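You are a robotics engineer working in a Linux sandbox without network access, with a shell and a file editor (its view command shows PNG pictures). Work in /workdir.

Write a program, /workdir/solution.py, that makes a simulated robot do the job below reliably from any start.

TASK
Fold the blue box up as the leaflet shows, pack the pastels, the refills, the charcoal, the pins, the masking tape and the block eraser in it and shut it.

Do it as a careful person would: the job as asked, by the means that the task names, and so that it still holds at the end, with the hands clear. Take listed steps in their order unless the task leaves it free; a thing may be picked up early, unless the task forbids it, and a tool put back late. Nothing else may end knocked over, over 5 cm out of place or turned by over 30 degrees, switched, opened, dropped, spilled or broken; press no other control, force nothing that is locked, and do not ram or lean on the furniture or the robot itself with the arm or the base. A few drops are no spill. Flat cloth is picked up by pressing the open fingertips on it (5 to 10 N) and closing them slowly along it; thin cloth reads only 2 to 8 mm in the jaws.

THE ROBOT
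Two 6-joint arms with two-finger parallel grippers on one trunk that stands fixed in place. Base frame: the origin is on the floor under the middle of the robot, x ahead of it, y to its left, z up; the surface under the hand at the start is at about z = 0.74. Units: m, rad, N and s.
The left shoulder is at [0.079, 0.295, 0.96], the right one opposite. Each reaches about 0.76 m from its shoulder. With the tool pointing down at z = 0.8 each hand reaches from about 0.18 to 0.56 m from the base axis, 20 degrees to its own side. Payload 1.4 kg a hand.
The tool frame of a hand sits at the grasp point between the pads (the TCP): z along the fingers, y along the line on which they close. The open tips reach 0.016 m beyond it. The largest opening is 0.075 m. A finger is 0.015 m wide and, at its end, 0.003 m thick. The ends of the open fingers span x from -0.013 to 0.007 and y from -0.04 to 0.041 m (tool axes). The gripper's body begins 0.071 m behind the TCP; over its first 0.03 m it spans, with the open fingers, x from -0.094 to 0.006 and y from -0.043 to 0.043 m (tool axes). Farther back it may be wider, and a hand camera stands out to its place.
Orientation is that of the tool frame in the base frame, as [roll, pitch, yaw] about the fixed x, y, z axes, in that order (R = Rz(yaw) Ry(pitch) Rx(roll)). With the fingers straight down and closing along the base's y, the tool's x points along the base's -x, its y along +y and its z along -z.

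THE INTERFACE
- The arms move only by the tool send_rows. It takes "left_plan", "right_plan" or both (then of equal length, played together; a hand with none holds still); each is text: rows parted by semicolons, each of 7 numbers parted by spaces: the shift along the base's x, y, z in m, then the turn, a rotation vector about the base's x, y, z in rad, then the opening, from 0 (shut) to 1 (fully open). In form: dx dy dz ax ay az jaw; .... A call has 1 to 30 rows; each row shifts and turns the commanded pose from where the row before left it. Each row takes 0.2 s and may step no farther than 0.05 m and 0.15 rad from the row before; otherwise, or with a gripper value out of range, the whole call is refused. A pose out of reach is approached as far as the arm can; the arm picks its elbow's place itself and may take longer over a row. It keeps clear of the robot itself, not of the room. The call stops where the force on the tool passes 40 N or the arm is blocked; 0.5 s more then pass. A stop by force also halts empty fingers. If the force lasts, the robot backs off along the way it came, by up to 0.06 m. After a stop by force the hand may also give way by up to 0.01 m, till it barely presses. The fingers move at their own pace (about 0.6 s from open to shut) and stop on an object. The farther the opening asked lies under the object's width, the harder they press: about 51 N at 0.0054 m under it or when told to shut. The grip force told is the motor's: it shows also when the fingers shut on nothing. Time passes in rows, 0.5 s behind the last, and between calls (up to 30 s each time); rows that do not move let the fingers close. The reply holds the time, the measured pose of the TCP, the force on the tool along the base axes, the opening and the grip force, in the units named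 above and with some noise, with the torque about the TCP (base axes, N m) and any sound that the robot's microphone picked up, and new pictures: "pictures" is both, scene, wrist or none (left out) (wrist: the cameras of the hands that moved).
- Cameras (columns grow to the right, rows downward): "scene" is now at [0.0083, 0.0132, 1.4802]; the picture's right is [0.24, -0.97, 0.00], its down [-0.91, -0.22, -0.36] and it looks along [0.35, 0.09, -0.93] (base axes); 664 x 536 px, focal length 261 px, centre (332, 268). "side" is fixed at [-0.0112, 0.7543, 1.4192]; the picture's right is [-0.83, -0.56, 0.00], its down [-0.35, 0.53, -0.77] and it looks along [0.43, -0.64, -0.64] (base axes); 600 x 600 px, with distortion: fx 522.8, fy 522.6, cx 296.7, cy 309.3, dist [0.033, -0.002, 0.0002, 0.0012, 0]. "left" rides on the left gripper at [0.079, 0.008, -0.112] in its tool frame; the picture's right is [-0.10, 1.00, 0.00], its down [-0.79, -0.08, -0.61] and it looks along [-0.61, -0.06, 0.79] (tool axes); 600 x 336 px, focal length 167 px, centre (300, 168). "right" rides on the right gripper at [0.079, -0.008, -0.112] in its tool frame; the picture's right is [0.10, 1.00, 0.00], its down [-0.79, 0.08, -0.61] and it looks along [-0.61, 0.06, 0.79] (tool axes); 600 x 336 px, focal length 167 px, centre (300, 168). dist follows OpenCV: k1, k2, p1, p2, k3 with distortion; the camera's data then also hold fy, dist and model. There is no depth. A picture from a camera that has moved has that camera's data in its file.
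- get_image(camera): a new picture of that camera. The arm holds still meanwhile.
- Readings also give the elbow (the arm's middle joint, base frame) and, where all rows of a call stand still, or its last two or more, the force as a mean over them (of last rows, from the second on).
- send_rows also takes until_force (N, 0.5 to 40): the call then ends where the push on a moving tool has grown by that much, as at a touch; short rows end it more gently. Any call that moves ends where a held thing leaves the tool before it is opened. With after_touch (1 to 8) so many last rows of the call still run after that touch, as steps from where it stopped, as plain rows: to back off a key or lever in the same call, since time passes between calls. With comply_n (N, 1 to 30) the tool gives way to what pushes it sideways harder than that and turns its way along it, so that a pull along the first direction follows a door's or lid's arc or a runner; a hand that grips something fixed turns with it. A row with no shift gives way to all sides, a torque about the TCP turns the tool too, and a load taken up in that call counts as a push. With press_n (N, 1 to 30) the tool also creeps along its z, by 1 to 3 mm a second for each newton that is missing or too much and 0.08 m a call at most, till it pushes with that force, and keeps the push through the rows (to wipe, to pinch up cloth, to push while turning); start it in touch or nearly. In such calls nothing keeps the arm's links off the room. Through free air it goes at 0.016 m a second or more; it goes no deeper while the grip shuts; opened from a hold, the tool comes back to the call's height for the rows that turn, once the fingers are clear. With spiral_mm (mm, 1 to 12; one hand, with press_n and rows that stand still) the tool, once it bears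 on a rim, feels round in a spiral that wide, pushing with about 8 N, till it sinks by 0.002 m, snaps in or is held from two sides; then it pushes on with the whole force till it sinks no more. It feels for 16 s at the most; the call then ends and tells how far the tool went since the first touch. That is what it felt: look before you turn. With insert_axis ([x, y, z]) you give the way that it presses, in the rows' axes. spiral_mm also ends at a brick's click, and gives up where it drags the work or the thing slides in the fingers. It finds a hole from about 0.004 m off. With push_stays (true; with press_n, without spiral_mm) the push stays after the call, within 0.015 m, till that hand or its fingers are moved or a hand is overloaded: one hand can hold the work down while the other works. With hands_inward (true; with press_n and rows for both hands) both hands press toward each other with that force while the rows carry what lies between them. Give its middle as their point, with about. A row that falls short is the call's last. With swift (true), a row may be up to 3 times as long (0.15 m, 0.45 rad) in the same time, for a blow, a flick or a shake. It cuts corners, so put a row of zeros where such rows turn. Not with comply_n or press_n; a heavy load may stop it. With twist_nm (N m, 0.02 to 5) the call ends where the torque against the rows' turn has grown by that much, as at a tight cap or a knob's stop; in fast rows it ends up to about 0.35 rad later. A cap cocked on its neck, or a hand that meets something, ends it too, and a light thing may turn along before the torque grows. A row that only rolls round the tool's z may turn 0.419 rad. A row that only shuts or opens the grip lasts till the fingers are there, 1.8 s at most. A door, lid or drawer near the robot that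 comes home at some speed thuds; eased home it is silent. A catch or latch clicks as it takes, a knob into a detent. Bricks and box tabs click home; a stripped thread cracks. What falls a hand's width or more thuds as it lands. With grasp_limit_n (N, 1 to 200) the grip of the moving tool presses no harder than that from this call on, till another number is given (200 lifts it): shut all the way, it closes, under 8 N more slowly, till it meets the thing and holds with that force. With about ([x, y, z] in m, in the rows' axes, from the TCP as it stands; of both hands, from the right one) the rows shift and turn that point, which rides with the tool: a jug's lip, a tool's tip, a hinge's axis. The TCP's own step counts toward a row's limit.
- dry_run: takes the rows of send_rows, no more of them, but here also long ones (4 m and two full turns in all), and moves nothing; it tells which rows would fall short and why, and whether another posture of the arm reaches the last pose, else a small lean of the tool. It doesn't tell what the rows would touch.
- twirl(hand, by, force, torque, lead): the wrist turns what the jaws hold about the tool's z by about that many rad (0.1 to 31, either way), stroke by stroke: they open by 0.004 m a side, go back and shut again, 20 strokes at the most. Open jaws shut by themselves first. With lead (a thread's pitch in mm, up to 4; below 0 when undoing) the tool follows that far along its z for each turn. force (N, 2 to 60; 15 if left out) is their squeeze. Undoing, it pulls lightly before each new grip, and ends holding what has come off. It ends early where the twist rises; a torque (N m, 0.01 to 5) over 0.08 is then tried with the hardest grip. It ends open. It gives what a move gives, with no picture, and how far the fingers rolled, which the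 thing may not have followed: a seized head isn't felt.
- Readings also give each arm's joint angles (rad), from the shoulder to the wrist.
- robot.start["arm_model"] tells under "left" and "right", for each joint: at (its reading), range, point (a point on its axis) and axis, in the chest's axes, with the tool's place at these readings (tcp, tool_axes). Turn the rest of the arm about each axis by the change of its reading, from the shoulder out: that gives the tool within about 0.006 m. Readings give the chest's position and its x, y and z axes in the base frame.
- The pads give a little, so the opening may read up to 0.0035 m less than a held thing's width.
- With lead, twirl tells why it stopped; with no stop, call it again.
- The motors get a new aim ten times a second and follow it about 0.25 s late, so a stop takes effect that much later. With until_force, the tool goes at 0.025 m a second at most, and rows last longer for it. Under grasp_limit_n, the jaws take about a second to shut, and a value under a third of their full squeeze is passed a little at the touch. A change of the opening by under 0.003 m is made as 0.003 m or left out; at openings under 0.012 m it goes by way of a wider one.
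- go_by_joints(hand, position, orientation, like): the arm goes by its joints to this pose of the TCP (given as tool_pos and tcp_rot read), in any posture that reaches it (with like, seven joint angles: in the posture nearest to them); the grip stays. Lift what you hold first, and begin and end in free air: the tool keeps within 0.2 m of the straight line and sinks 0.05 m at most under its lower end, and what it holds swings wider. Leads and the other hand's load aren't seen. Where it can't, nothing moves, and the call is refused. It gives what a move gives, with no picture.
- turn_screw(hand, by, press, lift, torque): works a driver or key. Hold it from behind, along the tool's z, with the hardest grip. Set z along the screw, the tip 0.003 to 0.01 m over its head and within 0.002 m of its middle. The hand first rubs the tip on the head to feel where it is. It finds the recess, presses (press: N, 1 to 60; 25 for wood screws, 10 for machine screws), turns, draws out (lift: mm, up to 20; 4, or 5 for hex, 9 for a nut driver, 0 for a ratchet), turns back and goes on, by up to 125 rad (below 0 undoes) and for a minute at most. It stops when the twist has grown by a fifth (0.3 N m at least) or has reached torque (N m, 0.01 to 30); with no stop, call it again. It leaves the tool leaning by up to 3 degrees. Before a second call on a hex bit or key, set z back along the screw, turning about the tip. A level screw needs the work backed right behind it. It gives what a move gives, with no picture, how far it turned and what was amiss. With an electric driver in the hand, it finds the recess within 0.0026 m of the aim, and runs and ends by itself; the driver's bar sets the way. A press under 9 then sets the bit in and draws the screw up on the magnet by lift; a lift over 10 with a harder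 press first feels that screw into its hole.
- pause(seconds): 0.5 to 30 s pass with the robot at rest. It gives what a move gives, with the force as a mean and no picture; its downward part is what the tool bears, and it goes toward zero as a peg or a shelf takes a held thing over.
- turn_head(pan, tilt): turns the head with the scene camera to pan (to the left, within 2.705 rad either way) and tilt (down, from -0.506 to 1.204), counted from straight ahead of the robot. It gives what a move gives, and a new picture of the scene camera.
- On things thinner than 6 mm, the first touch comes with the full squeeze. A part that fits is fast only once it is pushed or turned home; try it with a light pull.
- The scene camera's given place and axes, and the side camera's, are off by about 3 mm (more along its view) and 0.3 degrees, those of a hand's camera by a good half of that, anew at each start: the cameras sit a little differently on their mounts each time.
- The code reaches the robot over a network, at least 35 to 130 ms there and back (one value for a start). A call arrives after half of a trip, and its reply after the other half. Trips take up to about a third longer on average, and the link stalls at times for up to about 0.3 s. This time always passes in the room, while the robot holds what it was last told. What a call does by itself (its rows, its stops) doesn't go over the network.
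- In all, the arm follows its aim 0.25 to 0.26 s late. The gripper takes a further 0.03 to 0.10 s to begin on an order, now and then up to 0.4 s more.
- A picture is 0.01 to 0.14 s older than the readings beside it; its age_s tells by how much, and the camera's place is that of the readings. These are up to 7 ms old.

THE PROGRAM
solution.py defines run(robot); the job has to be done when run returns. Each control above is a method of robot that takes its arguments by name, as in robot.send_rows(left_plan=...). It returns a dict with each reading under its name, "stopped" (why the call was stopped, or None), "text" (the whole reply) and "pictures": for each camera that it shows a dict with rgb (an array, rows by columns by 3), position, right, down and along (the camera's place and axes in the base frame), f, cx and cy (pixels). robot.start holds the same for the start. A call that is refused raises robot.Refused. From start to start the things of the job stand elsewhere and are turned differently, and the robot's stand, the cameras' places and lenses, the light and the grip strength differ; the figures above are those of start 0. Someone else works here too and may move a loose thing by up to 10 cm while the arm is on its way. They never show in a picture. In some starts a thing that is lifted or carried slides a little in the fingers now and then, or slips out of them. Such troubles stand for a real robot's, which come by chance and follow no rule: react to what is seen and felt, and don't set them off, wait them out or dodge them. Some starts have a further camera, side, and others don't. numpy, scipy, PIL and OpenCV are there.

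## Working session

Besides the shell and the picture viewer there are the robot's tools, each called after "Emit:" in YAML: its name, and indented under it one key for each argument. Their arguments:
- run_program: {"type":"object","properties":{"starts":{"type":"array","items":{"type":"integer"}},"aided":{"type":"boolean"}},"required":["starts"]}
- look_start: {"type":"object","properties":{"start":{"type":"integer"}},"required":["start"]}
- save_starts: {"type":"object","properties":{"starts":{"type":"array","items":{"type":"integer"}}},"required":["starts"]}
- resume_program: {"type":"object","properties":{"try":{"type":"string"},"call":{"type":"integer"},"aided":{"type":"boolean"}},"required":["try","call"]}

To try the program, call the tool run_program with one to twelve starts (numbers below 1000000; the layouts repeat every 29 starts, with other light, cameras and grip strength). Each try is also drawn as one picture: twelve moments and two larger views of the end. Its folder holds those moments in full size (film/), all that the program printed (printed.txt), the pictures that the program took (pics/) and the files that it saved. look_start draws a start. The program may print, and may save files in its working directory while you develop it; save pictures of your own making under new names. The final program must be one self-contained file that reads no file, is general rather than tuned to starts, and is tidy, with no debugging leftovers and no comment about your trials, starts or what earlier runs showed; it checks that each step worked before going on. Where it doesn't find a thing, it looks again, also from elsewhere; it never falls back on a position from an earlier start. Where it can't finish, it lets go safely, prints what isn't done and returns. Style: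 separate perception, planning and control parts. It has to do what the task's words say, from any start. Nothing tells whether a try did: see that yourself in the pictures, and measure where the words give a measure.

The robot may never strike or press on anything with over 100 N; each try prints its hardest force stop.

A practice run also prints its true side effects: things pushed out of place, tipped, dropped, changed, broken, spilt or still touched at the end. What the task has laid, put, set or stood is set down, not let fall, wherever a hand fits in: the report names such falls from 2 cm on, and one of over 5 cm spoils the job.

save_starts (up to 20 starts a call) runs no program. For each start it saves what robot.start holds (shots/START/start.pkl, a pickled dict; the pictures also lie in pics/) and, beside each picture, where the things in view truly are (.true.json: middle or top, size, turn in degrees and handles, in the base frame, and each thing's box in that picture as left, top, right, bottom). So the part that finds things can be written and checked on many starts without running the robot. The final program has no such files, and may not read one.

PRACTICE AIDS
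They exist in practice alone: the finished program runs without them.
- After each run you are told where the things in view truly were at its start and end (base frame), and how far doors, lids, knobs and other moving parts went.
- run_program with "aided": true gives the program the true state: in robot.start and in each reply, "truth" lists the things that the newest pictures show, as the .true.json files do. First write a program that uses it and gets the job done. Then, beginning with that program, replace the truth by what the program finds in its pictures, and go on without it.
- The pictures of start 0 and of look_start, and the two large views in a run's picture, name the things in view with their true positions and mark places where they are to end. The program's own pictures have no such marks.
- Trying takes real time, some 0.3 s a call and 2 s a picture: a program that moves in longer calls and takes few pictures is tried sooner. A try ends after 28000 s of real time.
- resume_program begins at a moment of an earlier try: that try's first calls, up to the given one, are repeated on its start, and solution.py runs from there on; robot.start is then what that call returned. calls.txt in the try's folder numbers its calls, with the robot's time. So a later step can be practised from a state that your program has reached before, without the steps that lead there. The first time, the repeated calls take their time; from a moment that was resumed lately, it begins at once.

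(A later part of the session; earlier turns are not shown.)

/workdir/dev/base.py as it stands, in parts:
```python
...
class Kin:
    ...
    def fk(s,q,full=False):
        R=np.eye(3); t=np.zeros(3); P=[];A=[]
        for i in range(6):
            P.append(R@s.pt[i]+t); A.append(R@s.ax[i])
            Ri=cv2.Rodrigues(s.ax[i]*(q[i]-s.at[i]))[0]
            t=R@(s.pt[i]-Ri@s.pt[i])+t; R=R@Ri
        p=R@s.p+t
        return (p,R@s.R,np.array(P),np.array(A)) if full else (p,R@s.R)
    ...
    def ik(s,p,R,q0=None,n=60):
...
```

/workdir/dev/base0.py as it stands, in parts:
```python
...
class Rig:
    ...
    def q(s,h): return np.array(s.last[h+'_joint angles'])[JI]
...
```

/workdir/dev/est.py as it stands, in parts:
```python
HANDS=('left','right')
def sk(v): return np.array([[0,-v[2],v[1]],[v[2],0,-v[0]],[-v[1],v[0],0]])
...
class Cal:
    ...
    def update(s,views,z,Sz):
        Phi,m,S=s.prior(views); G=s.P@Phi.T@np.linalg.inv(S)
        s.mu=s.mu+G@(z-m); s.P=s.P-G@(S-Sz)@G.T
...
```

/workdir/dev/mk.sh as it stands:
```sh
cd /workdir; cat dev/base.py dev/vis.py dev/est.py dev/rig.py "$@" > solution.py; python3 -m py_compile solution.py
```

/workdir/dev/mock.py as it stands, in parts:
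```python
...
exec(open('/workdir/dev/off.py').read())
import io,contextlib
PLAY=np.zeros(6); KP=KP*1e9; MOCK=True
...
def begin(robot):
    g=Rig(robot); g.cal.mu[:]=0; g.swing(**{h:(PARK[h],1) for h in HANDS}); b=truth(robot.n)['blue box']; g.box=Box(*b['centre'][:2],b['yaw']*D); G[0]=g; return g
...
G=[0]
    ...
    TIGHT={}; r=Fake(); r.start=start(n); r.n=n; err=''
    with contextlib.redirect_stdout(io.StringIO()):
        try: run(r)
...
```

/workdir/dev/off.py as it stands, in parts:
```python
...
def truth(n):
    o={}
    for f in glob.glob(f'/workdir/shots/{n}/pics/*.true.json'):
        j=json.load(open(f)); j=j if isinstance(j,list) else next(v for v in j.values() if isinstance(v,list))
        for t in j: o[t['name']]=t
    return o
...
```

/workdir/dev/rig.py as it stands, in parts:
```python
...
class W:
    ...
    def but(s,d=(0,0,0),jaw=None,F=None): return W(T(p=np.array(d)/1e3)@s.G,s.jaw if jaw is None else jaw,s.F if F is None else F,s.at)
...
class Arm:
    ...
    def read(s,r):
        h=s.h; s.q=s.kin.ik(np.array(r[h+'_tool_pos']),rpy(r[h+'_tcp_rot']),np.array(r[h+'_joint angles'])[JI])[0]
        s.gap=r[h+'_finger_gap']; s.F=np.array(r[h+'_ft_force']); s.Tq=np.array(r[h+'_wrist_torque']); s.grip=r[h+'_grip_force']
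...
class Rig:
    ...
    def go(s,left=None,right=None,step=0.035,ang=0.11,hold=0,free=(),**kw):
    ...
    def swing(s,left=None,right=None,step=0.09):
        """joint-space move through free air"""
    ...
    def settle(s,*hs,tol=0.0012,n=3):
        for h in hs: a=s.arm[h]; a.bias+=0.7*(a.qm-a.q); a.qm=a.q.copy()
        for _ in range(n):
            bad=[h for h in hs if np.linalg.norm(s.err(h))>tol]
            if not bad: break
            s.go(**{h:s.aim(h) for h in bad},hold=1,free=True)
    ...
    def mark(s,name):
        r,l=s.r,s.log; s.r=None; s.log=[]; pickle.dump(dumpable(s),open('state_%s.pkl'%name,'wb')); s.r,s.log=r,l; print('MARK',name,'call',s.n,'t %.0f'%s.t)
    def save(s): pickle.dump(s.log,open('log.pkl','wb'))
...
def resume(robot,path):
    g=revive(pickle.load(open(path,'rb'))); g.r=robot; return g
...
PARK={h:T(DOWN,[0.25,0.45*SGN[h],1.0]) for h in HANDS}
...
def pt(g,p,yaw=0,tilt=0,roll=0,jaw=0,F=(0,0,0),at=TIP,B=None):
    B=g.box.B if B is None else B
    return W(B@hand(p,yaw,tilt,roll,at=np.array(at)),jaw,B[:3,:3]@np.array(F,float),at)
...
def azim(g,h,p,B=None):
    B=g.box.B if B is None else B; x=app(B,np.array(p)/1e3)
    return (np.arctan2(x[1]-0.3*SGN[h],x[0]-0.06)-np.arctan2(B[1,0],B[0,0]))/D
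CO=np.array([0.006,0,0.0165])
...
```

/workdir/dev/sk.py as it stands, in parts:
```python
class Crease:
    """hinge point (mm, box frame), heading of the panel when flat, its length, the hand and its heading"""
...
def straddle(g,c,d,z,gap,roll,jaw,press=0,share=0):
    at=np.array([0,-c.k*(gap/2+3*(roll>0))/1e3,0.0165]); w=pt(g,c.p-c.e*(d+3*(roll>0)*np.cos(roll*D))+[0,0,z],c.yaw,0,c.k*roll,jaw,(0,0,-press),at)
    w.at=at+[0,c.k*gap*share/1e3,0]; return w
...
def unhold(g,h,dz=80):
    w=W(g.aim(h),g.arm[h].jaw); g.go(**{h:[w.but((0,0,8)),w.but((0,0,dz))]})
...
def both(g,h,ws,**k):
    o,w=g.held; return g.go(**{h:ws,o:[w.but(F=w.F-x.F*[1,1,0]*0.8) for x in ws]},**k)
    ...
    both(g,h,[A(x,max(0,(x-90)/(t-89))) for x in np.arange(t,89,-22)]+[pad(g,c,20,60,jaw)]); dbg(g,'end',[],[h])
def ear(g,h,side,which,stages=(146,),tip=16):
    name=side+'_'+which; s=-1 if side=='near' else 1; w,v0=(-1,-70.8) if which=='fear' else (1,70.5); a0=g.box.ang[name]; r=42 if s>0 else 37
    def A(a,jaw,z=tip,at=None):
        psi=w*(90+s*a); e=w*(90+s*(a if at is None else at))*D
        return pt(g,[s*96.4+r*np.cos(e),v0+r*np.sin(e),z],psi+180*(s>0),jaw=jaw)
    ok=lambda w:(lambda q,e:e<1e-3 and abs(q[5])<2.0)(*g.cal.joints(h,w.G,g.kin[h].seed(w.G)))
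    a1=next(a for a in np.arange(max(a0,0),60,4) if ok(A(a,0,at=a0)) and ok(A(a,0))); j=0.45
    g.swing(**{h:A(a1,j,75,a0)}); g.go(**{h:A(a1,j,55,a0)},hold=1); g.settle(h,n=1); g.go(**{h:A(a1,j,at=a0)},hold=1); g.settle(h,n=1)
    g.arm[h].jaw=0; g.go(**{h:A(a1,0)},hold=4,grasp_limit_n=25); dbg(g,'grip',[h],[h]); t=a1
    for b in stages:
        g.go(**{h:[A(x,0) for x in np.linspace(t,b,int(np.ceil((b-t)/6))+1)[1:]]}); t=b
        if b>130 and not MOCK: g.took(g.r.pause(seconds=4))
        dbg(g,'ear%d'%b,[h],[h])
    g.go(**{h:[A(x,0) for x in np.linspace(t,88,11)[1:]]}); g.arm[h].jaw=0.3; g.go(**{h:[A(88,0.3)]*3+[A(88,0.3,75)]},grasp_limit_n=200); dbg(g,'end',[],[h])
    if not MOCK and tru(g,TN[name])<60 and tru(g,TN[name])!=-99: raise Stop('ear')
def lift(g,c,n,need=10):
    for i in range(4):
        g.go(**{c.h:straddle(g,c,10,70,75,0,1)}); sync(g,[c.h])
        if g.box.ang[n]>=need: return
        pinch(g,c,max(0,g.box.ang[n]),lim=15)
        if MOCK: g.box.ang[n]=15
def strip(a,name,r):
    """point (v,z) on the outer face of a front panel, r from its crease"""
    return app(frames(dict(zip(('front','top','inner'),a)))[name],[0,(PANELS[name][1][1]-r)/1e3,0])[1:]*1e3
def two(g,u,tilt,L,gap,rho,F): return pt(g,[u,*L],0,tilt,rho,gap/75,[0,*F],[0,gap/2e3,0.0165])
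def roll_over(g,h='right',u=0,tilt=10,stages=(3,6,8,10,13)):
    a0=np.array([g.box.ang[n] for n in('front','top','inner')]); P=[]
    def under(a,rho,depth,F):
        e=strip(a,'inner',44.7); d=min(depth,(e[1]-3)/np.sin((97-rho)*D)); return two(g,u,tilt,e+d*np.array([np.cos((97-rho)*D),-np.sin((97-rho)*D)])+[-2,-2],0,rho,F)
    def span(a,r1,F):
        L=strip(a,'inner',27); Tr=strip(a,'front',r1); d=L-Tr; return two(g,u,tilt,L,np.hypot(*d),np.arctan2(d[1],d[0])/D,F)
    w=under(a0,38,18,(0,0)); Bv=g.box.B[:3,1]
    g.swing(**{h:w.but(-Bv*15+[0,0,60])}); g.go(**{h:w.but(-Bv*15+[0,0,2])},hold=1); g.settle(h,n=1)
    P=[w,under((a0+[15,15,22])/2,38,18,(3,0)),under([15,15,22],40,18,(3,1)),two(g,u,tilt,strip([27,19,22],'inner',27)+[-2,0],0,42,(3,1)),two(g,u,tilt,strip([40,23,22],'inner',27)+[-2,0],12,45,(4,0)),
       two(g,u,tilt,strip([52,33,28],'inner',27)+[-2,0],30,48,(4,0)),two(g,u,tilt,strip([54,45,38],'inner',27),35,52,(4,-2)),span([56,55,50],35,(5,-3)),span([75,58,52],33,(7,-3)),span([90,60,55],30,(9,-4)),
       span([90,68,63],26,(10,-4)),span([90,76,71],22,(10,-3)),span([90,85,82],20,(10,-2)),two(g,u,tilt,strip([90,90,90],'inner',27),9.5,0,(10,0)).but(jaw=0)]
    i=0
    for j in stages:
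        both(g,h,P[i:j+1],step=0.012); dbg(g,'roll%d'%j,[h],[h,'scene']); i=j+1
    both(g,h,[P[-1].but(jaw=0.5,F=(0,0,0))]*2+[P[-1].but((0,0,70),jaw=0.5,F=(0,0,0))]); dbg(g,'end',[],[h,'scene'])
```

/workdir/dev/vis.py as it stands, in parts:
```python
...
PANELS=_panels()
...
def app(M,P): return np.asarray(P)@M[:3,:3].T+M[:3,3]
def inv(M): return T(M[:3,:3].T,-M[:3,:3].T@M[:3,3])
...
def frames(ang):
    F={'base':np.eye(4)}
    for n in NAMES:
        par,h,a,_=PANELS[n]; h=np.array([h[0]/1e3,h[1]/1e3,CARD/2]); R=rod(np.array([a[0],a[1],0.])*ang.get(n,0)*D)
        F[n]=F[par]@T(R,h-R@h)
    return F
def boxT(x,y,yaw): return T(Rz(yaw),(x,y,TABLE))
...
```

```bash
cd /workdir && cat > dev/plan.py <<'EOF'
OTHER={'left':'right','right':'left'}
BALLS=np.array([[-7,-23,-5,13],[1,6,2,6],[-4,7,-51,8],[-5,15,-26,14],[-76,50,-66,4],[-76,-50,-66,4],[-5,40,-68,10],[-6,-44,-60,11],[-63,4,-93,26],[-40,-7,-135,32],[80,6,-119,9],[29,-5,-121,8],[-52,5,-184,36]],float)
LINKS=np.array([[0,0,1,0,0,0],[0,0,0,1,0,0],[0,0,.33,.67,0,0],[0,0,.67,.33,0,0],[0,0,0,0,1,0],[0,0,0,.5,.5,0]]); RADII=np.r_[BALLS[:,3],53,50,39,44,47,50]
def grid(x,y,z): return np.array(np.meshgrid(x,y,z),float).reshape(3,-1).T
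BODY=np.r_[grid(np.linspace(-94,6,6),np.linspace(-43,43,5),[-71,-101]),grid([30,60,80,98],[-22,0,22],[-100,-135]),grid([-79,-44,-9],[-35,0,35],[-130,-165])]
def fingers(jaw): return np.array([[x,s*(37.5*jaw+y),16.5-t] for t in(8,20,32,44,58,72) for x in(-9-0.45*t,-1.5,6) for y in(0,3+0.28*t) for s in(1,-1)])
def balls_at(kin,q,jaw):
    p,R,P,_=kin.fk(q,True); L=BALLS[:,:3].copy(); L[:4,1]+=37.5*jaw*np.array([1,-1,1,-1])
    return np.r_[L@R.T+p*1e3,LINKS@P*1e3]
def apart(A,Bs): return (np.linalg.norm(A[:,None]-np.asarray(Bs)[:,None],axis=-1)-RADII-RADII[:,None]).min()
def off_body(C): return (np.linalg.norm(np.maximum(np.c_[C[:,0]-170,C[:,2]-868],0),axis=1)-RADII).min()
def slack(kin,q): m=np.minimum(q-kin.rng[:,0],kin.rng[:,1]-q); return min(m.min(),q[2]-0.55)
def reach(g,h,G):
    k=g.kin[h]; q,e=k.ik(G[:3,3],G[:3,:3],k.seed(G),40)
    return q if e<5e-4 and slack(k,q)>0.04 else None
def slabs(states,skip=('base',)):
    S=[]
    for a in states:
        F=frames(a)
        for n,(_,_,_,poly) in PANELS.items():
            if n not in skip: M=inv(F[n]); S.append((M[:3,:3],M[:3,3]*1e3,np.r_[np.min(poly,0),0],np.r_[np.max(poly,0),2.8]))
    return [np.array(x) for x in zip(*S)]
def off_card(P,S):
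    R,t,lo,hi=S; Q=np.einsum('nij,pj->npi',R,P)+t[:,None]
    return np.linalg.norm(np.maximum(lo[:,None]-Q,Q-hi[:,None]).clip(0),axis=2).min()
def holder(g,h,work,states,spots,F=20):
    """best pose for hand h pressing on one of the spots while the other hand runs through work"""
    o=OTHER[h]; Q=[reach(g,o,w.G) for w in work]
    if any(q is None for q in Q): return -99,None
    Bs=[balls_at(g.kin[o],q,w.jaw) for q,w in zip(Q,work)]; S=slabs(states); best=(-99,None); own=min(off_body(b) for b in Bs); Bi=inv(g.box.B); pts=np.r_[BODY,fingers(0.2)]
    for rank,p in enumerate(spots):
        az=azim(g,h,[*p,0])
        for yaw in az+np.arange(-75,76,25):
            for tilt in(0,12,22,32,42):
                w=pt(g,[*p,2.8],yaw,tilt,0,0.2,(0,0,-F),CO); q=reach(g,h,w.G)
                if q is None or reach(g,h,w.but((0,0,65)).G) is None: continue
                A=balls_at(g.kin[h],q,0.2); sc=min(apart(A,Bs),own+8,off_body(A)+8,30)-0.05*tilt-0.02*abs(yaw-az)-0.5*rank
                if sc>best[0]:
                    P=app(Bi@w.G,pts/1e3)*1e3; sc+=2*min(0,off_card(P,S)-8)
                    if sc>best[0]: best=(sc,w,p,round(yaw),tilt)
    return best
def transit(g,h,w):
    """joint move to w, by way of the parking pose when the other arm is in the way"""
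    o=OTHER[h]; B=[balls_at(g.kin[o],g.arm[o].qd,g.arm[o].jaw)]; q0=g.arm[h].qd; q1=reach(g,h,w.G)
    if q1 is None or min(apart(balls_at(g.kin[h],q0+(q1-q0)*t,1),B) for t in np.linspace(0.15,0.85,7))<12: g.swing(**{h:(PARK[h],w.jaw)})
    g.swing(**{h:w})
def grab(g,h,w):
    g.swing(**{h:w.but((0,0,65),F=(0,0,0))}); g.go(**{h:w.but((0,0,7),F=(0,0,0))},hold=1); g.settle(h,n=1); g.go(**{h:w},step=0.004); g.held=[h,w]
def away(g,hs=HANDS):
    g.swing(**{h:(PARK[h],1) for h in hs})
def arrange(g,work,states,spots,F=20,hands=HANDS):
    """choose the working hand and put the other one down; work(h) gives the working poses"""
    sc,w,*info,h=max(((*holder(g,OTHER[h],work(h),states,spots,F),h) for h in hands if work(h)),key=lambda x:x[0])
    print('  arrange',h,'%.0f'%sc,info)
    if getattr(g,'held',None): unhold(g,g.held[0],65)
    away(g); grab(g,OTHER[h],w); return h
EOF
python3 - <<'EOF'
s=open('/workdir/dev/sk.py').read()
a=s.index('def ear('); b=s.index('    g.swing(**{h:A(a1,j,75,a0)})')
new='''def ear(g,side,which,stages=(146,),tip=16):
    name=side+'_'+which; s=-1 if side=='near' else 1; w,v0=(-1,-70.8) if which=='fear' else (1,70.5); a0=g.box.ang[name]; r=42 if s>0 else 37; j=0.45
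    def A(a,jaw,z=tip,at=None):
        psi=w*(90+s*a); e=w*(90+s*(a if at is None else at))*D
        return pt(g,[s*96.4+r*np.cos(e),v0+r*np.sin(e),z],psi+180*(s>0),jaw=jaw)
    first=lambda h:next((a for a in np.arange(max(a0,0),44,4) if all(reach(g,h,x.G) is not None for x in(A(a,0,at=a0),A(a,0),A(a,0,75,a0)))),None)
    work=lambda h:first(h) is not None and [A(first(h),j,75,a0),A(first(h),j,at=a0)]+[A(a,0) for a in(45,70,95,120,146)]+[A(88,0.3,75)]
    h=arrange(g,work,[{**g.box.ang,name:a} for a in(a0,90,120,146)],[(u,v) for v in(-40*w,0,40*w) for u in(0,-50*s,50*s)]); a1=first(h)
'''
s=s[:a]+new+s[b:]
s=s.replace("g.swing(**{h:A(a1,j,75,a0)})","transit(g,h,A(a1,j,75,a0))")
open('/workdir/dev/sk.py','w').write(s)
EOF
cat > dev/e22.py <<'EOF'
MOCK=globals().get('MOCK',False)
def run(robot):
    if MOCK: g=begin(robot); g.box.B=boxT(0.375,g.box.B[1,3],0); g.box.ang.update(near=83,far=83)
    else: g=resume(robot,'/workdir/runs/031_start5/state_walls.pkl')
    try:
        for side,which in(('far','fear'),('near','fear'),('far','bear'),('near','bear')):
            ear(g,side,which,(60,146) if which=='fear' else (146,)); g.box.ang[side+'_'+which]=87
        unhold(g,g.held[0]); g.held=None; away(g); g.mark('ears')
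    except Stop as e: print('Stop',str(e)[:80])
    finally: g.save()
EOF
sed -i "s/with contextlib.redirect_stdout(io.StringIO()):/with contextlib.redirect_stdout(sys.stdout if os.environ.get('V') else io.StringIO()):/; s/^import io,contextlib/import io,contextlib,os/" dev/mock.py
python3 - <<'EOF'
exec(open('/workdir/dev/off.py').read())
print(sorted((round(truth(n)['blue box']['centre'][1]*1e3),n) for n in range(29)))
EOF
V=1 python3 dev/mock.py dev/plan.py,dev/sk.py,dev/e22.py 5
```

```text
[(-202, 4), (-186, 28), (-150, 2), (-134, 23), (-121, 24), (-115, 25), (-112, 11), (-107, 5), (-107, 7), (-102, 13), (-101, 26), (-85, 3), (-69, 8), (-62, 1), (-56, 16), (-35, 15), (-32, 17), (-31, 6), (-19, 21), (-14, 22), (-8, 0), (-8, 10), (-7, 12), (-1, 18), (11, 14), (36, 19), (44, 20), (50, 9), (67, 27)]
  arrange right 27 [(-50, 40), -29, 32]
  arrange right 25 [(50, 40), -120, 42]
  arrange right 16 [(-50, -40), -34, 32]
  arrange left 11 [(50, -40), 23, 0]
5 y-107 t131 unhold:86 arms -11; away:50 arms -17; ear:143 arms 9; ear:146 arms 9 
```

```bash
cd /workdir && python3 - <<'EOF'
s=open('/workdir/dev/plan.py').read()
s=s.replace("""    if getattr(g,'held',None): unhold(g,g.held[0],65)
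    away(g); grab(g,OTHER[h],w); return h""","""    release(g); grab(g,OTHER[h],w); return h
def release(g):
    if getattr(g,'held',None): away(g,[OTHER[g.held[0]]]); unhold(g,g.held[0],65); away(g,[g.held[0]]); g.held=None
    else: away(g)""")
s=s.replace("def slabs(states,skip=('base',)):","def slabs(states):").replace("if n not in skip:","if F[n][2,2]<0.98 or F[n][2,3]>0.004:")
open('/workdir/dev/plan.py','w').write(s)
s=open('/workdir/dev/sk.py').read()
s=s.replace("[(u,v) for v in(-40*w,0,40*w) for u in(0,-50*s,50*s)]","[(u,v) for v in(-40*w,-100*w,-150*w) for u in(0,-50*s,50*s)]")
open('/workdir/dev/sk.py','w').write(s)
s=open('/workdir/dev/e22.py').read()
s=s.replace("unhold(g,g.held[0]); g.held=None; away(g);","release(g);")
open('/workdir/dev/e22.py','w').write(s)
EOF
sed -i 's#dev/rig.py "\$@"#dev/rig.py dev/plan.py "$@"#' dev/mk.sh; V=1 python3 dev/mock.py dev/plan.py,dev/sk.py,dev/e22.py 5 4 0 27
```

```text
  arrange right 27 [(-50, 40), -29, 32]
  arrange right 27 [(50, 100), 10, 0]
  arrange right 16 [(-50, -40), -34, 32]
  arrange left 27 [(0, -100), -9, 0]
5 y-107 t144  
  arrange right 27 [(-50, 40), -60, 42]
  arrange right 26 [(0, 150), 2, 0]
  arrange right 26 [(-50, -40), -39, 32]
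  arrange right -20 [(-50, -40), -14, 42]
4 y-202 t148 away:50 arms -31; grab:48 body l 8; transit:46 arms -9; ear:142 arms 4; ear:143 arms 5; ear:145 arms -14; ear:148 arms -14; unhold:88 body l 8 
  arrange right 28 [(0, 100), 17, 0]
  arrange right 28 [(50, 100), -30, 0]
  arrange left 28 [(0, -100), -19, 0]
  arrange left 27 [(0, -150), 24, 0]
0 y-8 t141  
  arrange right 28 [(0, 100), 27, 0]
  arrange right 28 [(50, 100), -20, 0]
  arrange left 28 [(0, -100), -10, 0]
  arrange left 26 [(0, -150), 10, 0]
27 y67 t141  
```

```bash
cd /workdir && sed -i 's/np.arange(max(a0,0),44,4)/np.arange(max(a0,0),56,4)/' dev/sk.py && V=1 python3 dev/mock.py dev/plan.py,dev/sk.py,dev/e22.py 4 28 2 && bash dev/mk.sh dev/sk.py dev/e22.py
```

```text
  arrange right 27 [(-50, 40), -60, 42]
  arrange right 26 [(0, 150), 2, 0]
  arrange right 26 [(-50, -40), -39, 32]
  arrange right -20 [(-50, -40), -14, 42]
4 y-202 t148 away:50 arms -31; grab:48 body l 8; transit:46 arms -9; ear:142 arms 4; ear:143 arms 5; ear:145 arms -14; ear:148 arms -14; unhold:88 body l 8 
  arrange right 27 [(-50, 40), -84, 42]
  arrange right 26 [(0, 150), -22, 0]
  arrange right 24 [(-50, -40), -38, 32]
  arrange right -20 [(-50, -40), -13, 42]
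28 y-186 t147 away:50 arms -29; grab:48 body l 8; transit:46 arms -7; ear:142 arms -2; ear:143 arms -2; ear:145 arms -14; ear:148 arms -14; unhold:88 body l 8 
  arrange right 27 [(-50, 40), -32, 32]
  arrange right 26 [(0, 150), -19, 0]
  arrange right 21 [(-50, -40), -37, 32]
  arrange left 27 [(0, -150), 0, 0]
2 y-150 t143  
```

Emit:
resume_program:
  try: "031_start5"
  call: 128
  aided: true

```text
start 5: the program ran to its end; ended at 347 s after 89 calls; force stops 0; side effects: none; picture: runs/032_start5/film.png
truly, at the start (base frame, m): blue box middle [0.441, -0.107, 0.741], turned 6.0 degrees; pastels middle [0.598, 0.316, 0.753], turned 93.0 degrees; blue box inside top [0.441, -0.105, 0.743], turned 6.0 degrees; refills middle [0.484, -0.518, 0.753], turned 32.0 degrees; charcoal middle [0.513, 0.318, 0.753], turned 83.0 degrees; pins middle [0.444, -0.443, 0.753], turned 22.0 degrees; masking tape middle [0.428, 0.32, 0.754], turned 92.0 degrees; block eraser middle [0.404, -0.368, 0.753], turned 31.0 degrees; cork pad middle [0.444, -0.443, 0.742], turned 28.0 degrees; felt pad middle [0.513, 0.318, 0.742], turned 89.0 degrees; square button middle [0.58, -0.585, 0.748], turned -90.0 degrees; rocker button middle [0.58, -0.53, 0.748], turned -90.0 degrees; blue box lid flap middle [0.413, 0.17, 0.741], turned to 0.0 degrees (shut 90.0, open 0.0); handset back shell middle [0.553, -0.74, 0.75], turned -90.0 degrees; big round button middle [0.63, -0.585, 0.748], turned -90.0 degrees; square button middle [0.63, -0.53, 0.748], turned -90.0 degrees
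truly, at the end (base frame, m): blue box middle [0.372, -0.106, 0.742], turned -1.0 degrees; pastels middle [0.598, 0.316, 0.753], turned 93.0 degrees; blue box inside top [0.372, -0.104, 0.743], turned -1.0 degrees; refills middle [0.484, -0.518, 0.753], turned 32.0 degrees; charcoal middle [0.513, 0.318, 0.753], turned 83.0 degrees; pins middle [0.444, -0.443, 0.753], turned 22.0 degrees; masking tape middle [0.428, 0.32, 0.754], turned 92.0 degrees; block eraser middle [0.404, -0.368, 0.753], turned 31.0 degrees; cork pad middle [0.444, -0.443, 0.742], turned 28.0 degrees; blue box inner wall middle [0.371, -0.257, 0.742], turned to 0.5 degrees (shut 90.0, open 0.0); blue box wall top middle [0.371, -0.23, 0.742], turned to -0.4 degrees (shut 90.0, open 0.0); blue box left front ear middle [0.301, -0.179, 0.768], turned to 84.4 degrees (shut 90.0, open 0.0); blue box front wall middle [0.371, -0.204, 0.742], turned to -0.2 degrees (shut 90.0, open 0.0); felt pad middle [0.513, 0.318, 0.742], turned 89.0 degrees; blue box lid flap middle [0.375, 0.173, 0.742], turned to 0.1 degrees (shut 90.0, open 0.0); blue box right front ear middle [0.442, -0.183, 0.768], turned to 78.3 degrees (shut 90.0, open 0.0)
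truly, parts that move: blue box lid flap turns from 90 (shut) to 0 (open) degrees: 0 at the start, 0 to 0.1 on the way, 0.1 at the end; blue box back wall turns from 90 (shut) to 0 (open) degrees: 0.2 at the start, 0 to 0.6 on the way, 0 at the end; blue box left back ear turns from 90 (shut) to 0 (open) degrees: 0 at the start, -16.8 to 145.9 on the way, 84.3 at the end; blue box left front ear turns from 90 (shut) to 0 (open) degrees: 0 at the start, -16.8 to 146.1 on the way, 84.4 at the end; blue box right back ear turns from 90 (shut) to 0 (open) degrees: 0.1 at the start, -17.9 to 145 on the way, 83.9 at the end; blue box left side turns from 90 (shut) to 0 (open) degrees: 23.8 at the start, 18.4 to 142.1 on the way, 83.2 at the end; blue box lid turns from 90 (shut) to 0 (open) degrees: -0 at the start, -0.2 to 0.2 on the way, 0.1 at the end; blue box right side turns from 90 (shut) to 0 (open) degrees: 11.6 at the start, 8.9 to 142.6 on the way, 83.4 at the end
  arrange right 27 [(-50, 40), -29, 32]
#142 grip |r 100,-111,15.6 102,-111,15.6 F4,1,-1 g2.2/53 |box 373,-105,741 y0 t0 left_side=83 left_back_ear=-4 right_side=91
#144 ear60 |r 63,-90,14.9 65,-92,14.8 F4,0,3 g2.5/24 |box 373,-105,741 y0 t0 right_front_ear=60
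#147 ear146 |r 73,-41,15.6 71,-44,15.5 F4,-1,3 g3.4/30 |box 373,-106,741 y-1 t0 right_front_ear=136
#150 end |box 373,-106,741 y-1 t0 right_front_ear=78 right_side=82
  arrange right 28 [(50, 100), -15, 0]
#164 grip |r -93,-107,17.4 -96,-107,17.4 F2,2,0 g2.8/9 |box 372,-105,742 y-1 t0 right_back_ear=-5 left_side=89
#166 ear60 |r -62,-87,17.5 -64,-89,17.5 F-2,-3,3 g2.5/24 |box 372,-105,741 y-1 t0 left_front_ear=60
#169 ear146 |r -75,-38,17.5 -73,-39,17.5 F4,3,1 g2.5/25 |box 372,-105,741 y-1 t0 left_front_ear=146
#172 end |box 372,-105,741 y-1 t0 left_front_ear=84 left_side=83
  arrange right 19 [(-50, -40), -35, 32]
#187 grip |r 96,114,20.0 93,114,19.9 F4,2,0 g2.8/8 |box 373,-106,741 y-1 t0 right_back_ear=8 right_side=90
#190 ear146 |r 72,35,19.2 74,34,19.2 F-6,-6,0 g2.5/24 |box 373,-106,741 y-1 t0 right_back_ear=145
#193 end |box 373,-106,741 y-1 t0 right_back_ear=84 right_side=84
  arrange left 27 [(0, -150), 9, 0]
#208 grip |l -83,108,16.3 -79,106,16.2 F2,3,4 g4.2/4 |box 372,-106,742 y-1 t1 left_back_ear=20
#211 ear146 |l -72,37,17.2 -74,36,17.2 F-2,4,4 g2.5/24 |box 372,-106,741 y-1 t0 left_back_ear=146 left_side=90
#214 end |box 372,-106,742 y-1 t0 left_back_ear=84 left_side=83
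MARK ears call 217 t 347
```

```bash
cd /workdir && python3 - <<'EOF'
s=open('/workdir/dev/sk.py').read()
s=s.replace("g.go(**{h:A(a1,0)},hold=4,grasp_limit_n=25)","g.go(**{h:A(a1,0)},hold=4,grasp_limit_n=40)")
s=s.replace("    g.swing(**{h:w.but(-Bv*15+[0,0,60])}); g.go(**{h:w.but(-Bv*15+[0,0,2])},hold=1); g.settle(h,n=1)\n","")
s=s.replace("    i=0\n    for j in stages:","""    arrange(g,lambda h:P,[{**g.box.ang,'front':90,'top':a,'inner':a} for a in(45,90)],[(u,v) for v in(35,50) for u in(0,-40,40)],23,[h])
    transit(g,h,w.but(-Bv*15+[0,0,60])); g.go(**{h:w.but(-Bv*15+[0,0,2])},hold=1); g.settle(h,n=1)
    i=0
    for j in stages:""")
open('/workdir/dev/sk.py','w').write(s)
EOF
cat > dev/e23.py <<'EOF'
MOCK=globals().get('MOCK',False)
def run(robot):
    if MOCK: g=begin(robot); g.box.B=boxT(0.375,g.box.B[1,3],0); g.box.ang.update(near=83,far=83,near_fear=84,far_fear=84,near_bear=84,far_bear=84)
    else: g=resume(robot,'/workdir/runs/032_start5/state_ears.pkl')
    try:
        c=Crease('inner wall',(0,-127.9),-90,44.7,'right',0); g.swing(right=straddle(g,c,10,70,75,0,1))
        lift(g,c,'inner'); g.mark('inner')
        roll_over(g); release(g); g.mark('front')
    except Stop as e: print('Stop',str(e)[:80])
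    finally: g.save()
EOF
V=1 python3 dev/mock.py dev/plan.py,dev/sk.py,dev/e23.py 5 4 27 && bash dev/mk.sh dev/sk.py dev/e23.py
```

```text
  arrange right 28 [(-40, 35), -54, 32]
5 y-107 t48  
  arrange right 28 [(0, 35), -81, 32]
4 y-202 t50  
27 y67 t12   FAIL IK short right 0.0784 [0.7601 1.4656 0.3984 1.5359 2.0455 0.8862] @['run:183', 'lift:154', 'pinch:105', '<lambda>:99']
```

Emit:
resume_program:
  try: "032_start5"
  call: 217
  aided: true

```text
start 5: the program ran to its end; ended at 414 s after 57 calls; force stops 0; side effects: none; picture: runs/033_start5/film.png
truly, at the start (base frame, m): blue box middle [0.441, -0.107, 0.741], turned 6.0 degrees; pastels middle [0.598, 0.316, 0.753], turned 93.0 degrees; blue box inside top [0.441, -0.105, 0.743], turned 6.0 degrees; refills middle [0.484, -0.518, 0.753], turned 32.0 degrees; charcoal middle [0.513, 0.318, 0.753], turned 83.0 degrees; pins middle [0.444, -0.443, 0.753], turned 22.0 degrees; masking tape middle [0.428, 0.32, 0.754], turned 92.0 degrees; block eraser middle [0.404, -0.368, 0.753], turned 31.0 degrees; cork pad middle [0.444, -0.443, 0.742], turned 28.0 degrees; felt pad middle [0.513, 0.318, 0.742], turned 89.0 degrees; square button middle [0.58, -0.585, 0.748], turned -90.0 degrees; rocker button middle [0.58, -0.53, 0.748], turned -90.0 degrees; blue box lid flap middle [0.413, 0.17, 0.741], turned to 0.0 degrees (shut 90.0, open 0.0); handset back shell middle [0.553, -0.74, 0.75], turned -90.0 degrees; big round button middle [0.63, -0.585, 0.748], turned -90.0 degrees; square button middle [0.63, -0.53, 0.748], turned -90.0 degrees
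truly, at the end (base frame, m): blue box middle [0.385, -0.092, 0.742], turned -1.0 degrees; pastels middle [0.598, 0.316, 0.753], turned 93.0 degrees; blue box inside top [0.385, -0.09, 0.743], turned -1.0 degrees; refills middle [0.484, -0.518, 0.753], turned 32.0 degrees; charcoal middle [0.513, 0.318, 0.753], turned 83.0 degrees; pins middle [0.444, -0.443, 0.753], turned 22.0 degrees; masking tape middle [0.428, 0.32, 0.754], turned 92.0 degrees; block eraser middle [0.404, -0.368, 0.753], turned 31.0 degrees; cork pad middle [0.444, -0.443, 0.742], turned 28.0 degrees; blue box wall top middle [0.384, -0.184, 0.789], turned to 8.2 degrees (shut 90.0, open 0.0); blue box inner wall middle [0.384, -0.169, 0.809], turned to 56.8 degrees (shut 90.0, open 0.0); blue box left front ear middle [0.301, -0.159, 0.776], turned to 94.9 degrees (shut 90.0, open 0.0); blue box front wall middle [0.384, -0.175, 0.764], turned to 68.4 degrees (shut 90.0, open 0.0); felt pad middle [0.513, 0.318, 0.742], turned 89.0 degrees; blue box lid flap middle [0.388, 0.186, 0.742], turned to 0.1 degrees (shut 90.0, open 0.0); blue box right front ear middle [0.467, -0.161, 0.776], turned to 94.1 degrees (shut 90.0, open 0.0)
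truly, parts that move: blue box lid flap turns from 90 (shut) to 0 (open) degrees: 0 at the start, 0 to 0.1 on the way, 0.1 at the end; blue box back wall turns from 90 (shut) to 0 (open) degrees: 0.2 at the start, 0 to 0.6 on the way, -0 at the end; blue box right front ear turns from 90 (shut) to 0 (open) degrees: -5.3 at the start, -5.3 to 165.6 on the way, 94.1 at the end; blue box right side turns from 90 (shut) to 0 (open) degrees: 83 at the start, 60.5 to 91.4 on the way, 60.5 at the end; blue box left back ear turns from 90 (shut) to 0 (open) degrees: -4.3 at the start, -4.3 to 145.9 on the way, 83.9 at the end; blue box right back ear turns from 90 (shut) to 0 (open) degrees: -5.3 at the start, -5.3 to 145 on the way, 83.4 at the end; blue box left side turns from 90 (shut) to 0 (open) degrees: 82.7 at the start, 60.4 to 89.7 on the way, 60.5 at the end; blue box front wall turns from 90 (shut) to 0 (open) degrees: 0.1 at the start, -2.2 to 127.7 on the way, 68.4 at the end
#225 pinch |r 1,-123,0.8 1,-174,-1.2 F4,-2,17 g50.7/16 |box 372,-107,741 y-1 t0 right_front_ear=78 left_front_ear=84 right_side=83 left_side=83
#227 rolled |r 5,-119,2.4 2,-137,17.9 F2,0,13 g23.8/0 |box 381,-96,741 y-1 t0 inner_wall=8 right_front_ear=98 right_side=90 left_back_ear=84
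#229 rest |box 383,-94,741 y0 t0 right_front_ear=78 right_side=84
#238 pinch |r 2,-125,0.3 2,-172,-1.8 F3,-1,20 g47.6/9 |box 383,-96,742 y0 t0 
#240 rolled |r 3,-128,8.6 1,-151,31.5 F-1,-2,21 g33.0/9 |box 385,-92,741 y-1 t0 inner_wall=51 wall_top=8 right_front_ear=101 right_side=87 right_back_ear=83
#242 rest |box 385,-92,741 y-1 t0 inner_wall=21 wall_top=-0 right_front_ear=78 right_side=84
MARK inner call 245 t 376
  arrange right 27 [(0, 35), -97, 42]
#256 roll3 |r 1,-133,54.3 F2,-3,-6 g0.0/37 |box 385,-92,741 y-1 t0 inner_wall=37 wall_top=8 front_wall=25
#259 roll6 |r 3,-82,66.1 8,-104,38.7 F-2,-2,3 g35.3/0 |box 385,-92,741 y-1 t0 inner_wall=31 front_wall=76 right_front_ear=86
#262 roll8 |r 2,-48,58.2 6,-77,39.1 F-1,-8,3 g35.0/0 |box 385,-92,741 y-1 t0 wall_top=13 inner_wall=37 front_wall=105 right_front_ear=150 left_front_ear=150
#265 roll10 |r 2,-25,46.7 4,-55,36.4 F-4,-7,11 g31.1/6 |box 385,-92,741 y-1 t0 wall_top=20 inner_wall=47 front_wall=118 right_front_ear=158 left_front_ear=157
#268 roll13 |r 2,-36,36.8 2,-45,35.5 F0,-8,27 g9.5/48 |box 385,-92,741 y-1 t0 wall_top=-0 inner_wall=110 front_wall=128 right_front_ear=166 left_front_ear=166
#271 end |box 385,-92,741 y-1 t0 inner_wall=57 wall_top=8 front_wall=68 right_front_ear=95 left_front_ear=95
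MARK front call 274 t 414
```

```bash
cd /workdir && python3 dev/view.py 033 3 500 right roll end; cp tmp/a.png tmp/b.png; W=0.16 C=0,-60,30 python3 dev/view.py 033 3 500 scene roll end; python3 -c "
import cv2,numpy as np
cv2.imwrite('tmp/a.png',np.vstack([cv2.imread('tmp/b.png'),cv2.imread('tmp/a.png')]))"
```

```text
/workdir/runs/033_start5 9
/workdir/runs/033_start5 6
```

View /workdir/tmp/a.png

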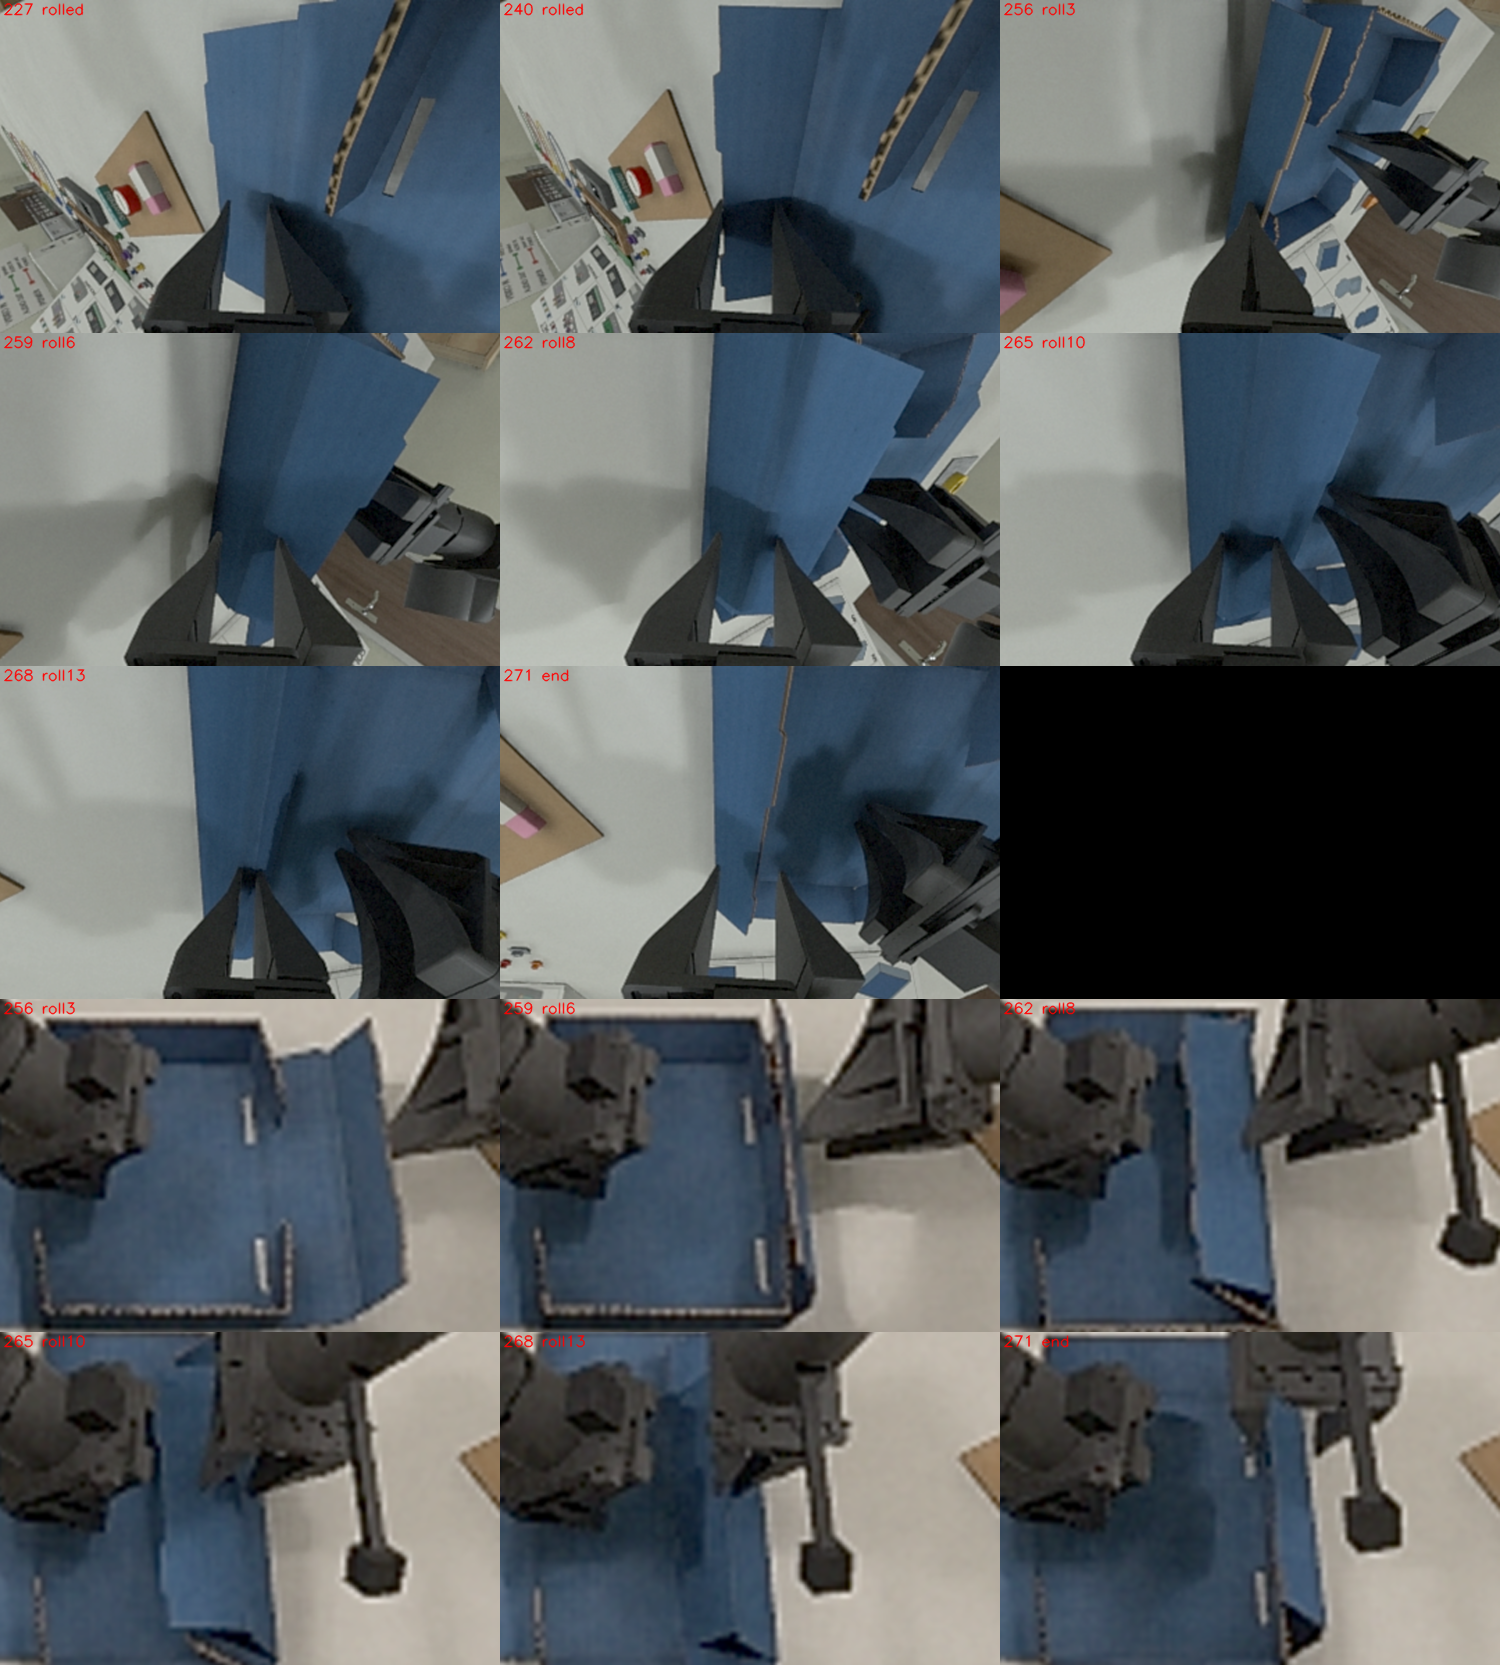

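```bash
cd /workdir && python3 - <<'EOF'
s=open('/workdir/dev/sk.py').read()
a=s.index("    P=[w,under("); b=s.index("    arrange(g,lambda h:P")
s=s[:a]+"""    def on(a,r,rho,F,gap=None,out=0):
        L=strip(a,'inner',r); L=L+[-2.5*(sum(a)<150),0]; return two(g,u,tilt,L,(L[0]+75.5+out)/np.cos(rho*D) if gap is None else gap,rho,F)
    P=[w,under((a0+[12,5,28])/2,38,18,(2,0)),under([12,5,28],40,18,(2,1)),on([25,8,36],31,42,(2,1),0),on([40,8,35],33,40,(2,0),0),on([55,8,34],35,35,(2,0),0),on([72,10,34],36,28,(2,0),15),
       on([84,12,36],36,20,(2,-1),40),on([88,18,50],36,12,(1,-4),out=10),on([90,25,65],36,6,(0,-6),out=8),on([90,33,80],36,3,(0,-6),out=4),on([90,42,93],36,0,(1,-4)),on([90,55,105],35,0,(2,-2)),on([90,70,105],34,0,(2,0))]
    P.append(P[-1].but(jaw=0))
"""+s[b:]
s=s.replace("stages=(3,6,8,10,13)","stages=(5,7,9,11,13,14)").replace("both(g,h,P[i:j+1],step=0.012);","both(g,h,P[i:j+1],step=0.012,hold=4*(j==14));")
open('/workdir/dev/sk.py','w').write(s)
s=open('/workdir/dev/e23.py').read()
s=s.replace("032_start5/state_ears","033_start5/state_inner").replace("c=Crease('inner wall',(0,-127.9),-90,44.7,'right',0); g.swing(right=straddle(g,c,10,70,75,0,1))\n        lift(g,c,'inner'); g.mark('inner')","g.box.ang['inner']=g.box.ang['inner'] or 21")
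open('/workdir/dev/e24.py','w').write(s)
EOF
V=1 python3 dev/mock.py dev/plan.py,dev/sk.py,dev/e24.py 5 4 27 && bash dev/mk.sh dev/sk.py dev/e24.py
```

```text
  arrange right 27 [(-40, 35), -54, 32]
5 y-107 t34  
  arrange right 27 [(0, 35), -81, 42]
4 y-202 t36  
  arrange right 27 [(0, 35), -82, 42]
27 y67 t37  
```

Emit:
resume_program:
  try: "033_start5"
  call: 245
  aided: true

```text
start 5: the program ran to its end; ended at 414 s after 32 calls; force stops 0; side effects: none; picture: runs/034_start5/film.png
truly, at the start (base frame, m): blue box middle [0.441, -0.107, 0.741], turned 6.0 degrees; pastels middle [0.598, 0.316, 0.753], turned 93.0 degrees; blue box inside top [0.441, -0.105, 0.743], turned 6.0 degrees; refills middle [0.484, -0.518, 0.753], turned 32.0 degrees; charcoal middle [0.513, 0.318, 0.753], turned 83.0 degrees; pins middle [0.444, -0.443, 0.753], turned 22.0 degrees; masking tape middle [0.428, 0.32, 0.754], turned 92.0 degrees; block eraser middle [0.404, -0.368, 0.753], turned 31.0 degrees; cork pad middle [0.444, -0.443, 0.742], turned 28.0 degrees; felt pad middle [0.513, 0.318, 0.742], turned 89.0 degrees; square button middle [0.58, -0.585, 0.748], turned -90.0 degrees; rocker button middle [0.58, -0.53, 0.748], turned -90.0 degrees; blue box lid flap middle [0.413, 0.17, 0.741], turned to 0.0 degrees (shut 90.0, open 0.0); handset back shell middle [0.553, -0.74, 0.75], turned -90.0 degrees; big round button middle [0.63, -0.585, 0.748], turned -90.0 degrees; square button middle [0.63, -0.53, 0.748], turned -90.0 degrees
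truly, at the end (base frame, m): blue box middle [0.385, -0.092, 0.741], turned -1.0 degrees; pastels middle [0.598, 0.316, 0.753], turned 93.0 degrees; blue box inside top [0.385, -0.09, 0.743], turned -1.0 degrees; refills middle [0.484, -0.518, 0.753], turned 32.0 degrees; charcoal middle [0.513, 0.318, 0.753], turned 83.0 degrees; pins middle [0.444, -0.443, 0.753], turned 22.0 degrees; masking tape middle [0.428, 0.32, 0.754], turned 92.0 degrees; block eraser middle [0.404, -0.368, 0.753], turned 31.0 degrees; cork pad middle [0.444, -0.443, 0.742], turned 28.0 degrees; blue box inner wall middle [0.384, -0.185, 0.801], turned to 66.3 degrees (shut 90.0, open 0.0); blue box wall top middle [0.384, -0.198, 0.78], turned to 12.1 degrees (shut 90.0, open 0.0); blue box left front ear middle [0.314, -0.165, 0.768], turned to 84.5 degrees (shut 90.0, open 0.0); blue box front wall middle [0.384, -0.181, 0.759], turned to 49.3 degrees (shut 90.0, open 0.0); felt pad middle [0.513, 0.318, 0.742], turned 89.0 degrees; blue box lid flap middle [0.388, 0.187, 0.742], turned to 0.1 degrees (shut 90.0, open 0.0); blue box right front ear middle [0.455, -0.167, 0.768], turned to 81.4 degrees (shut 90.0, open 0.0)
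truly, parts that move: blue box lid flap turns from 90 (shut) to 0 (open) degrees: 0 at the start, 0 to 0.1 on the way, 0.1 at the end; blue box inner wall turns from 90 (shut) to 0 (open) degrees: 0.5 at the start, 0.4 to 119.9 on the way, 66.3 at the end; blue box wall top turns from 90 (shut) to 0 (open) degrees: -0.4 at the start, -0.9 to 28.2 on the way, 12.1 at the end; blue box left front ear turns from 90 (shut) to 0 (open) degrees: 84.4 at the start, 84.1 to 91 on the way, 84.5 at the end; blue box front wall turns from 90 (shut) to 0 (open) degrees: -0.2 at the start, -0.8 to 90.6 on the way, 49.3 at the end; blue box right front ear turns from 90 (shut) to 0 (open) degrees: 78.3 at the start, 78.3 to 100.8 on the way, 81.4 at the end; blue box left side turns from 90 (shut) to 0 (open) degrees: 83.2 at the start, 82.9 to 83.2 on the way, 83.1 at the end; blue box right side turns from 90 (shut) to 0 (open) degrees: 83.4 at the start, 83.2 to 90 on the way, 83.2 at the end
  arrange right 25 [(0, 50), -96, 42]
#256 roll5 |r 4,-104,81.8 F6,-3,-2 g0.0/37 |box 385,-92,741 y-1 t0 inner_wall=35 wall_top=8 left_back_ear=84 right_back_ear=83 front_wall=51 right_front_ear=80 left_front_ear=84
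#259 roll7 |r 2,-53,88.4 4,-90,73.5 F-6,-1,3 g39.8/0 |box 385,-92,741 y-1 t0 inner_wall=41 front_wall=81 right_front_ear=88 left_front_ear=88
#262 roll9 |r 2,-36,56.2 3,-84,51.0 F-4,-1,4 g48.7/0 |box 385,-92,741 y-1 t0 inner_wall=86 wall_top=13
#265 roll11 |r 2,-43,35.8 2,-75,35.5 F-3,-5,21 g32.2/0 |box 385,-92,741 y-1 t0 inner_wall=109 front_wall=91 right_front_ear=91 left_front_ear=91
#268 roll13 |r -2,-52,28.8 -3,-77,28.2 F-2,-2,34 g24.6/56 |box 385,-92,741 y-1 t0 wall_top=18 inner_wall=116
#271 roll14 |r -3,-59,28.4 -3,-76,28.1 F-2,-3,33 g17.4/39 |box 385,-92,741 y-1 t0 wall_top=28 inner_wall=120
#274 end |box 385,-92,741 y-1 t0 inner_wall=66 wall_top=12 front_wall=50 left_front_ear=84 right_front_ear=82
MARK front call 277 t 414
```

```bash
cd /workdir && cat > dev/e25.py <<'EOF'
MOCK=globals().get('MOCK',False)
def run(robot):
    if MOCK: g=begin(robot); g.box.B=boxT(0.375,g.box.B[1,3],0)
    else: g=resume(robot,'/workdir/runs/020_start5/state_canon.pkl')
    try:
        c=Crease('inner wall',(0,-127.9),-90,44.7,'right',0); g.swing(left=PARK['left'],right=straddle(g,c,10,70,75,0,1))
        lift(g,c,'inner'); g.mark('inner')
        roll_over(g,stages=(7,8,9,10,11,12,13,14)); release(g); g.mark('front')
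    except Stop as e: print('Stop',str(e)[:80])
    finally: g.save()
EOF
sed -i 's/>2.5/>0.9/g' dev/rig.py
sed -i 's/if F\[n\]\[2,2\]<0.98 or F\[n\]\[2,3\]>0.004:/if F[n][2,2]<0.98 or F[n][2,3]>0.004 or n=="flap":/' dev/plan.py
python3 dev/mock.py dev/plan.py,dev/sk.py,dev/e25.py 5 && bash dev/mk.sh dev/sk.py dev/e25.py
```

```text
5 y-107 t50  
```

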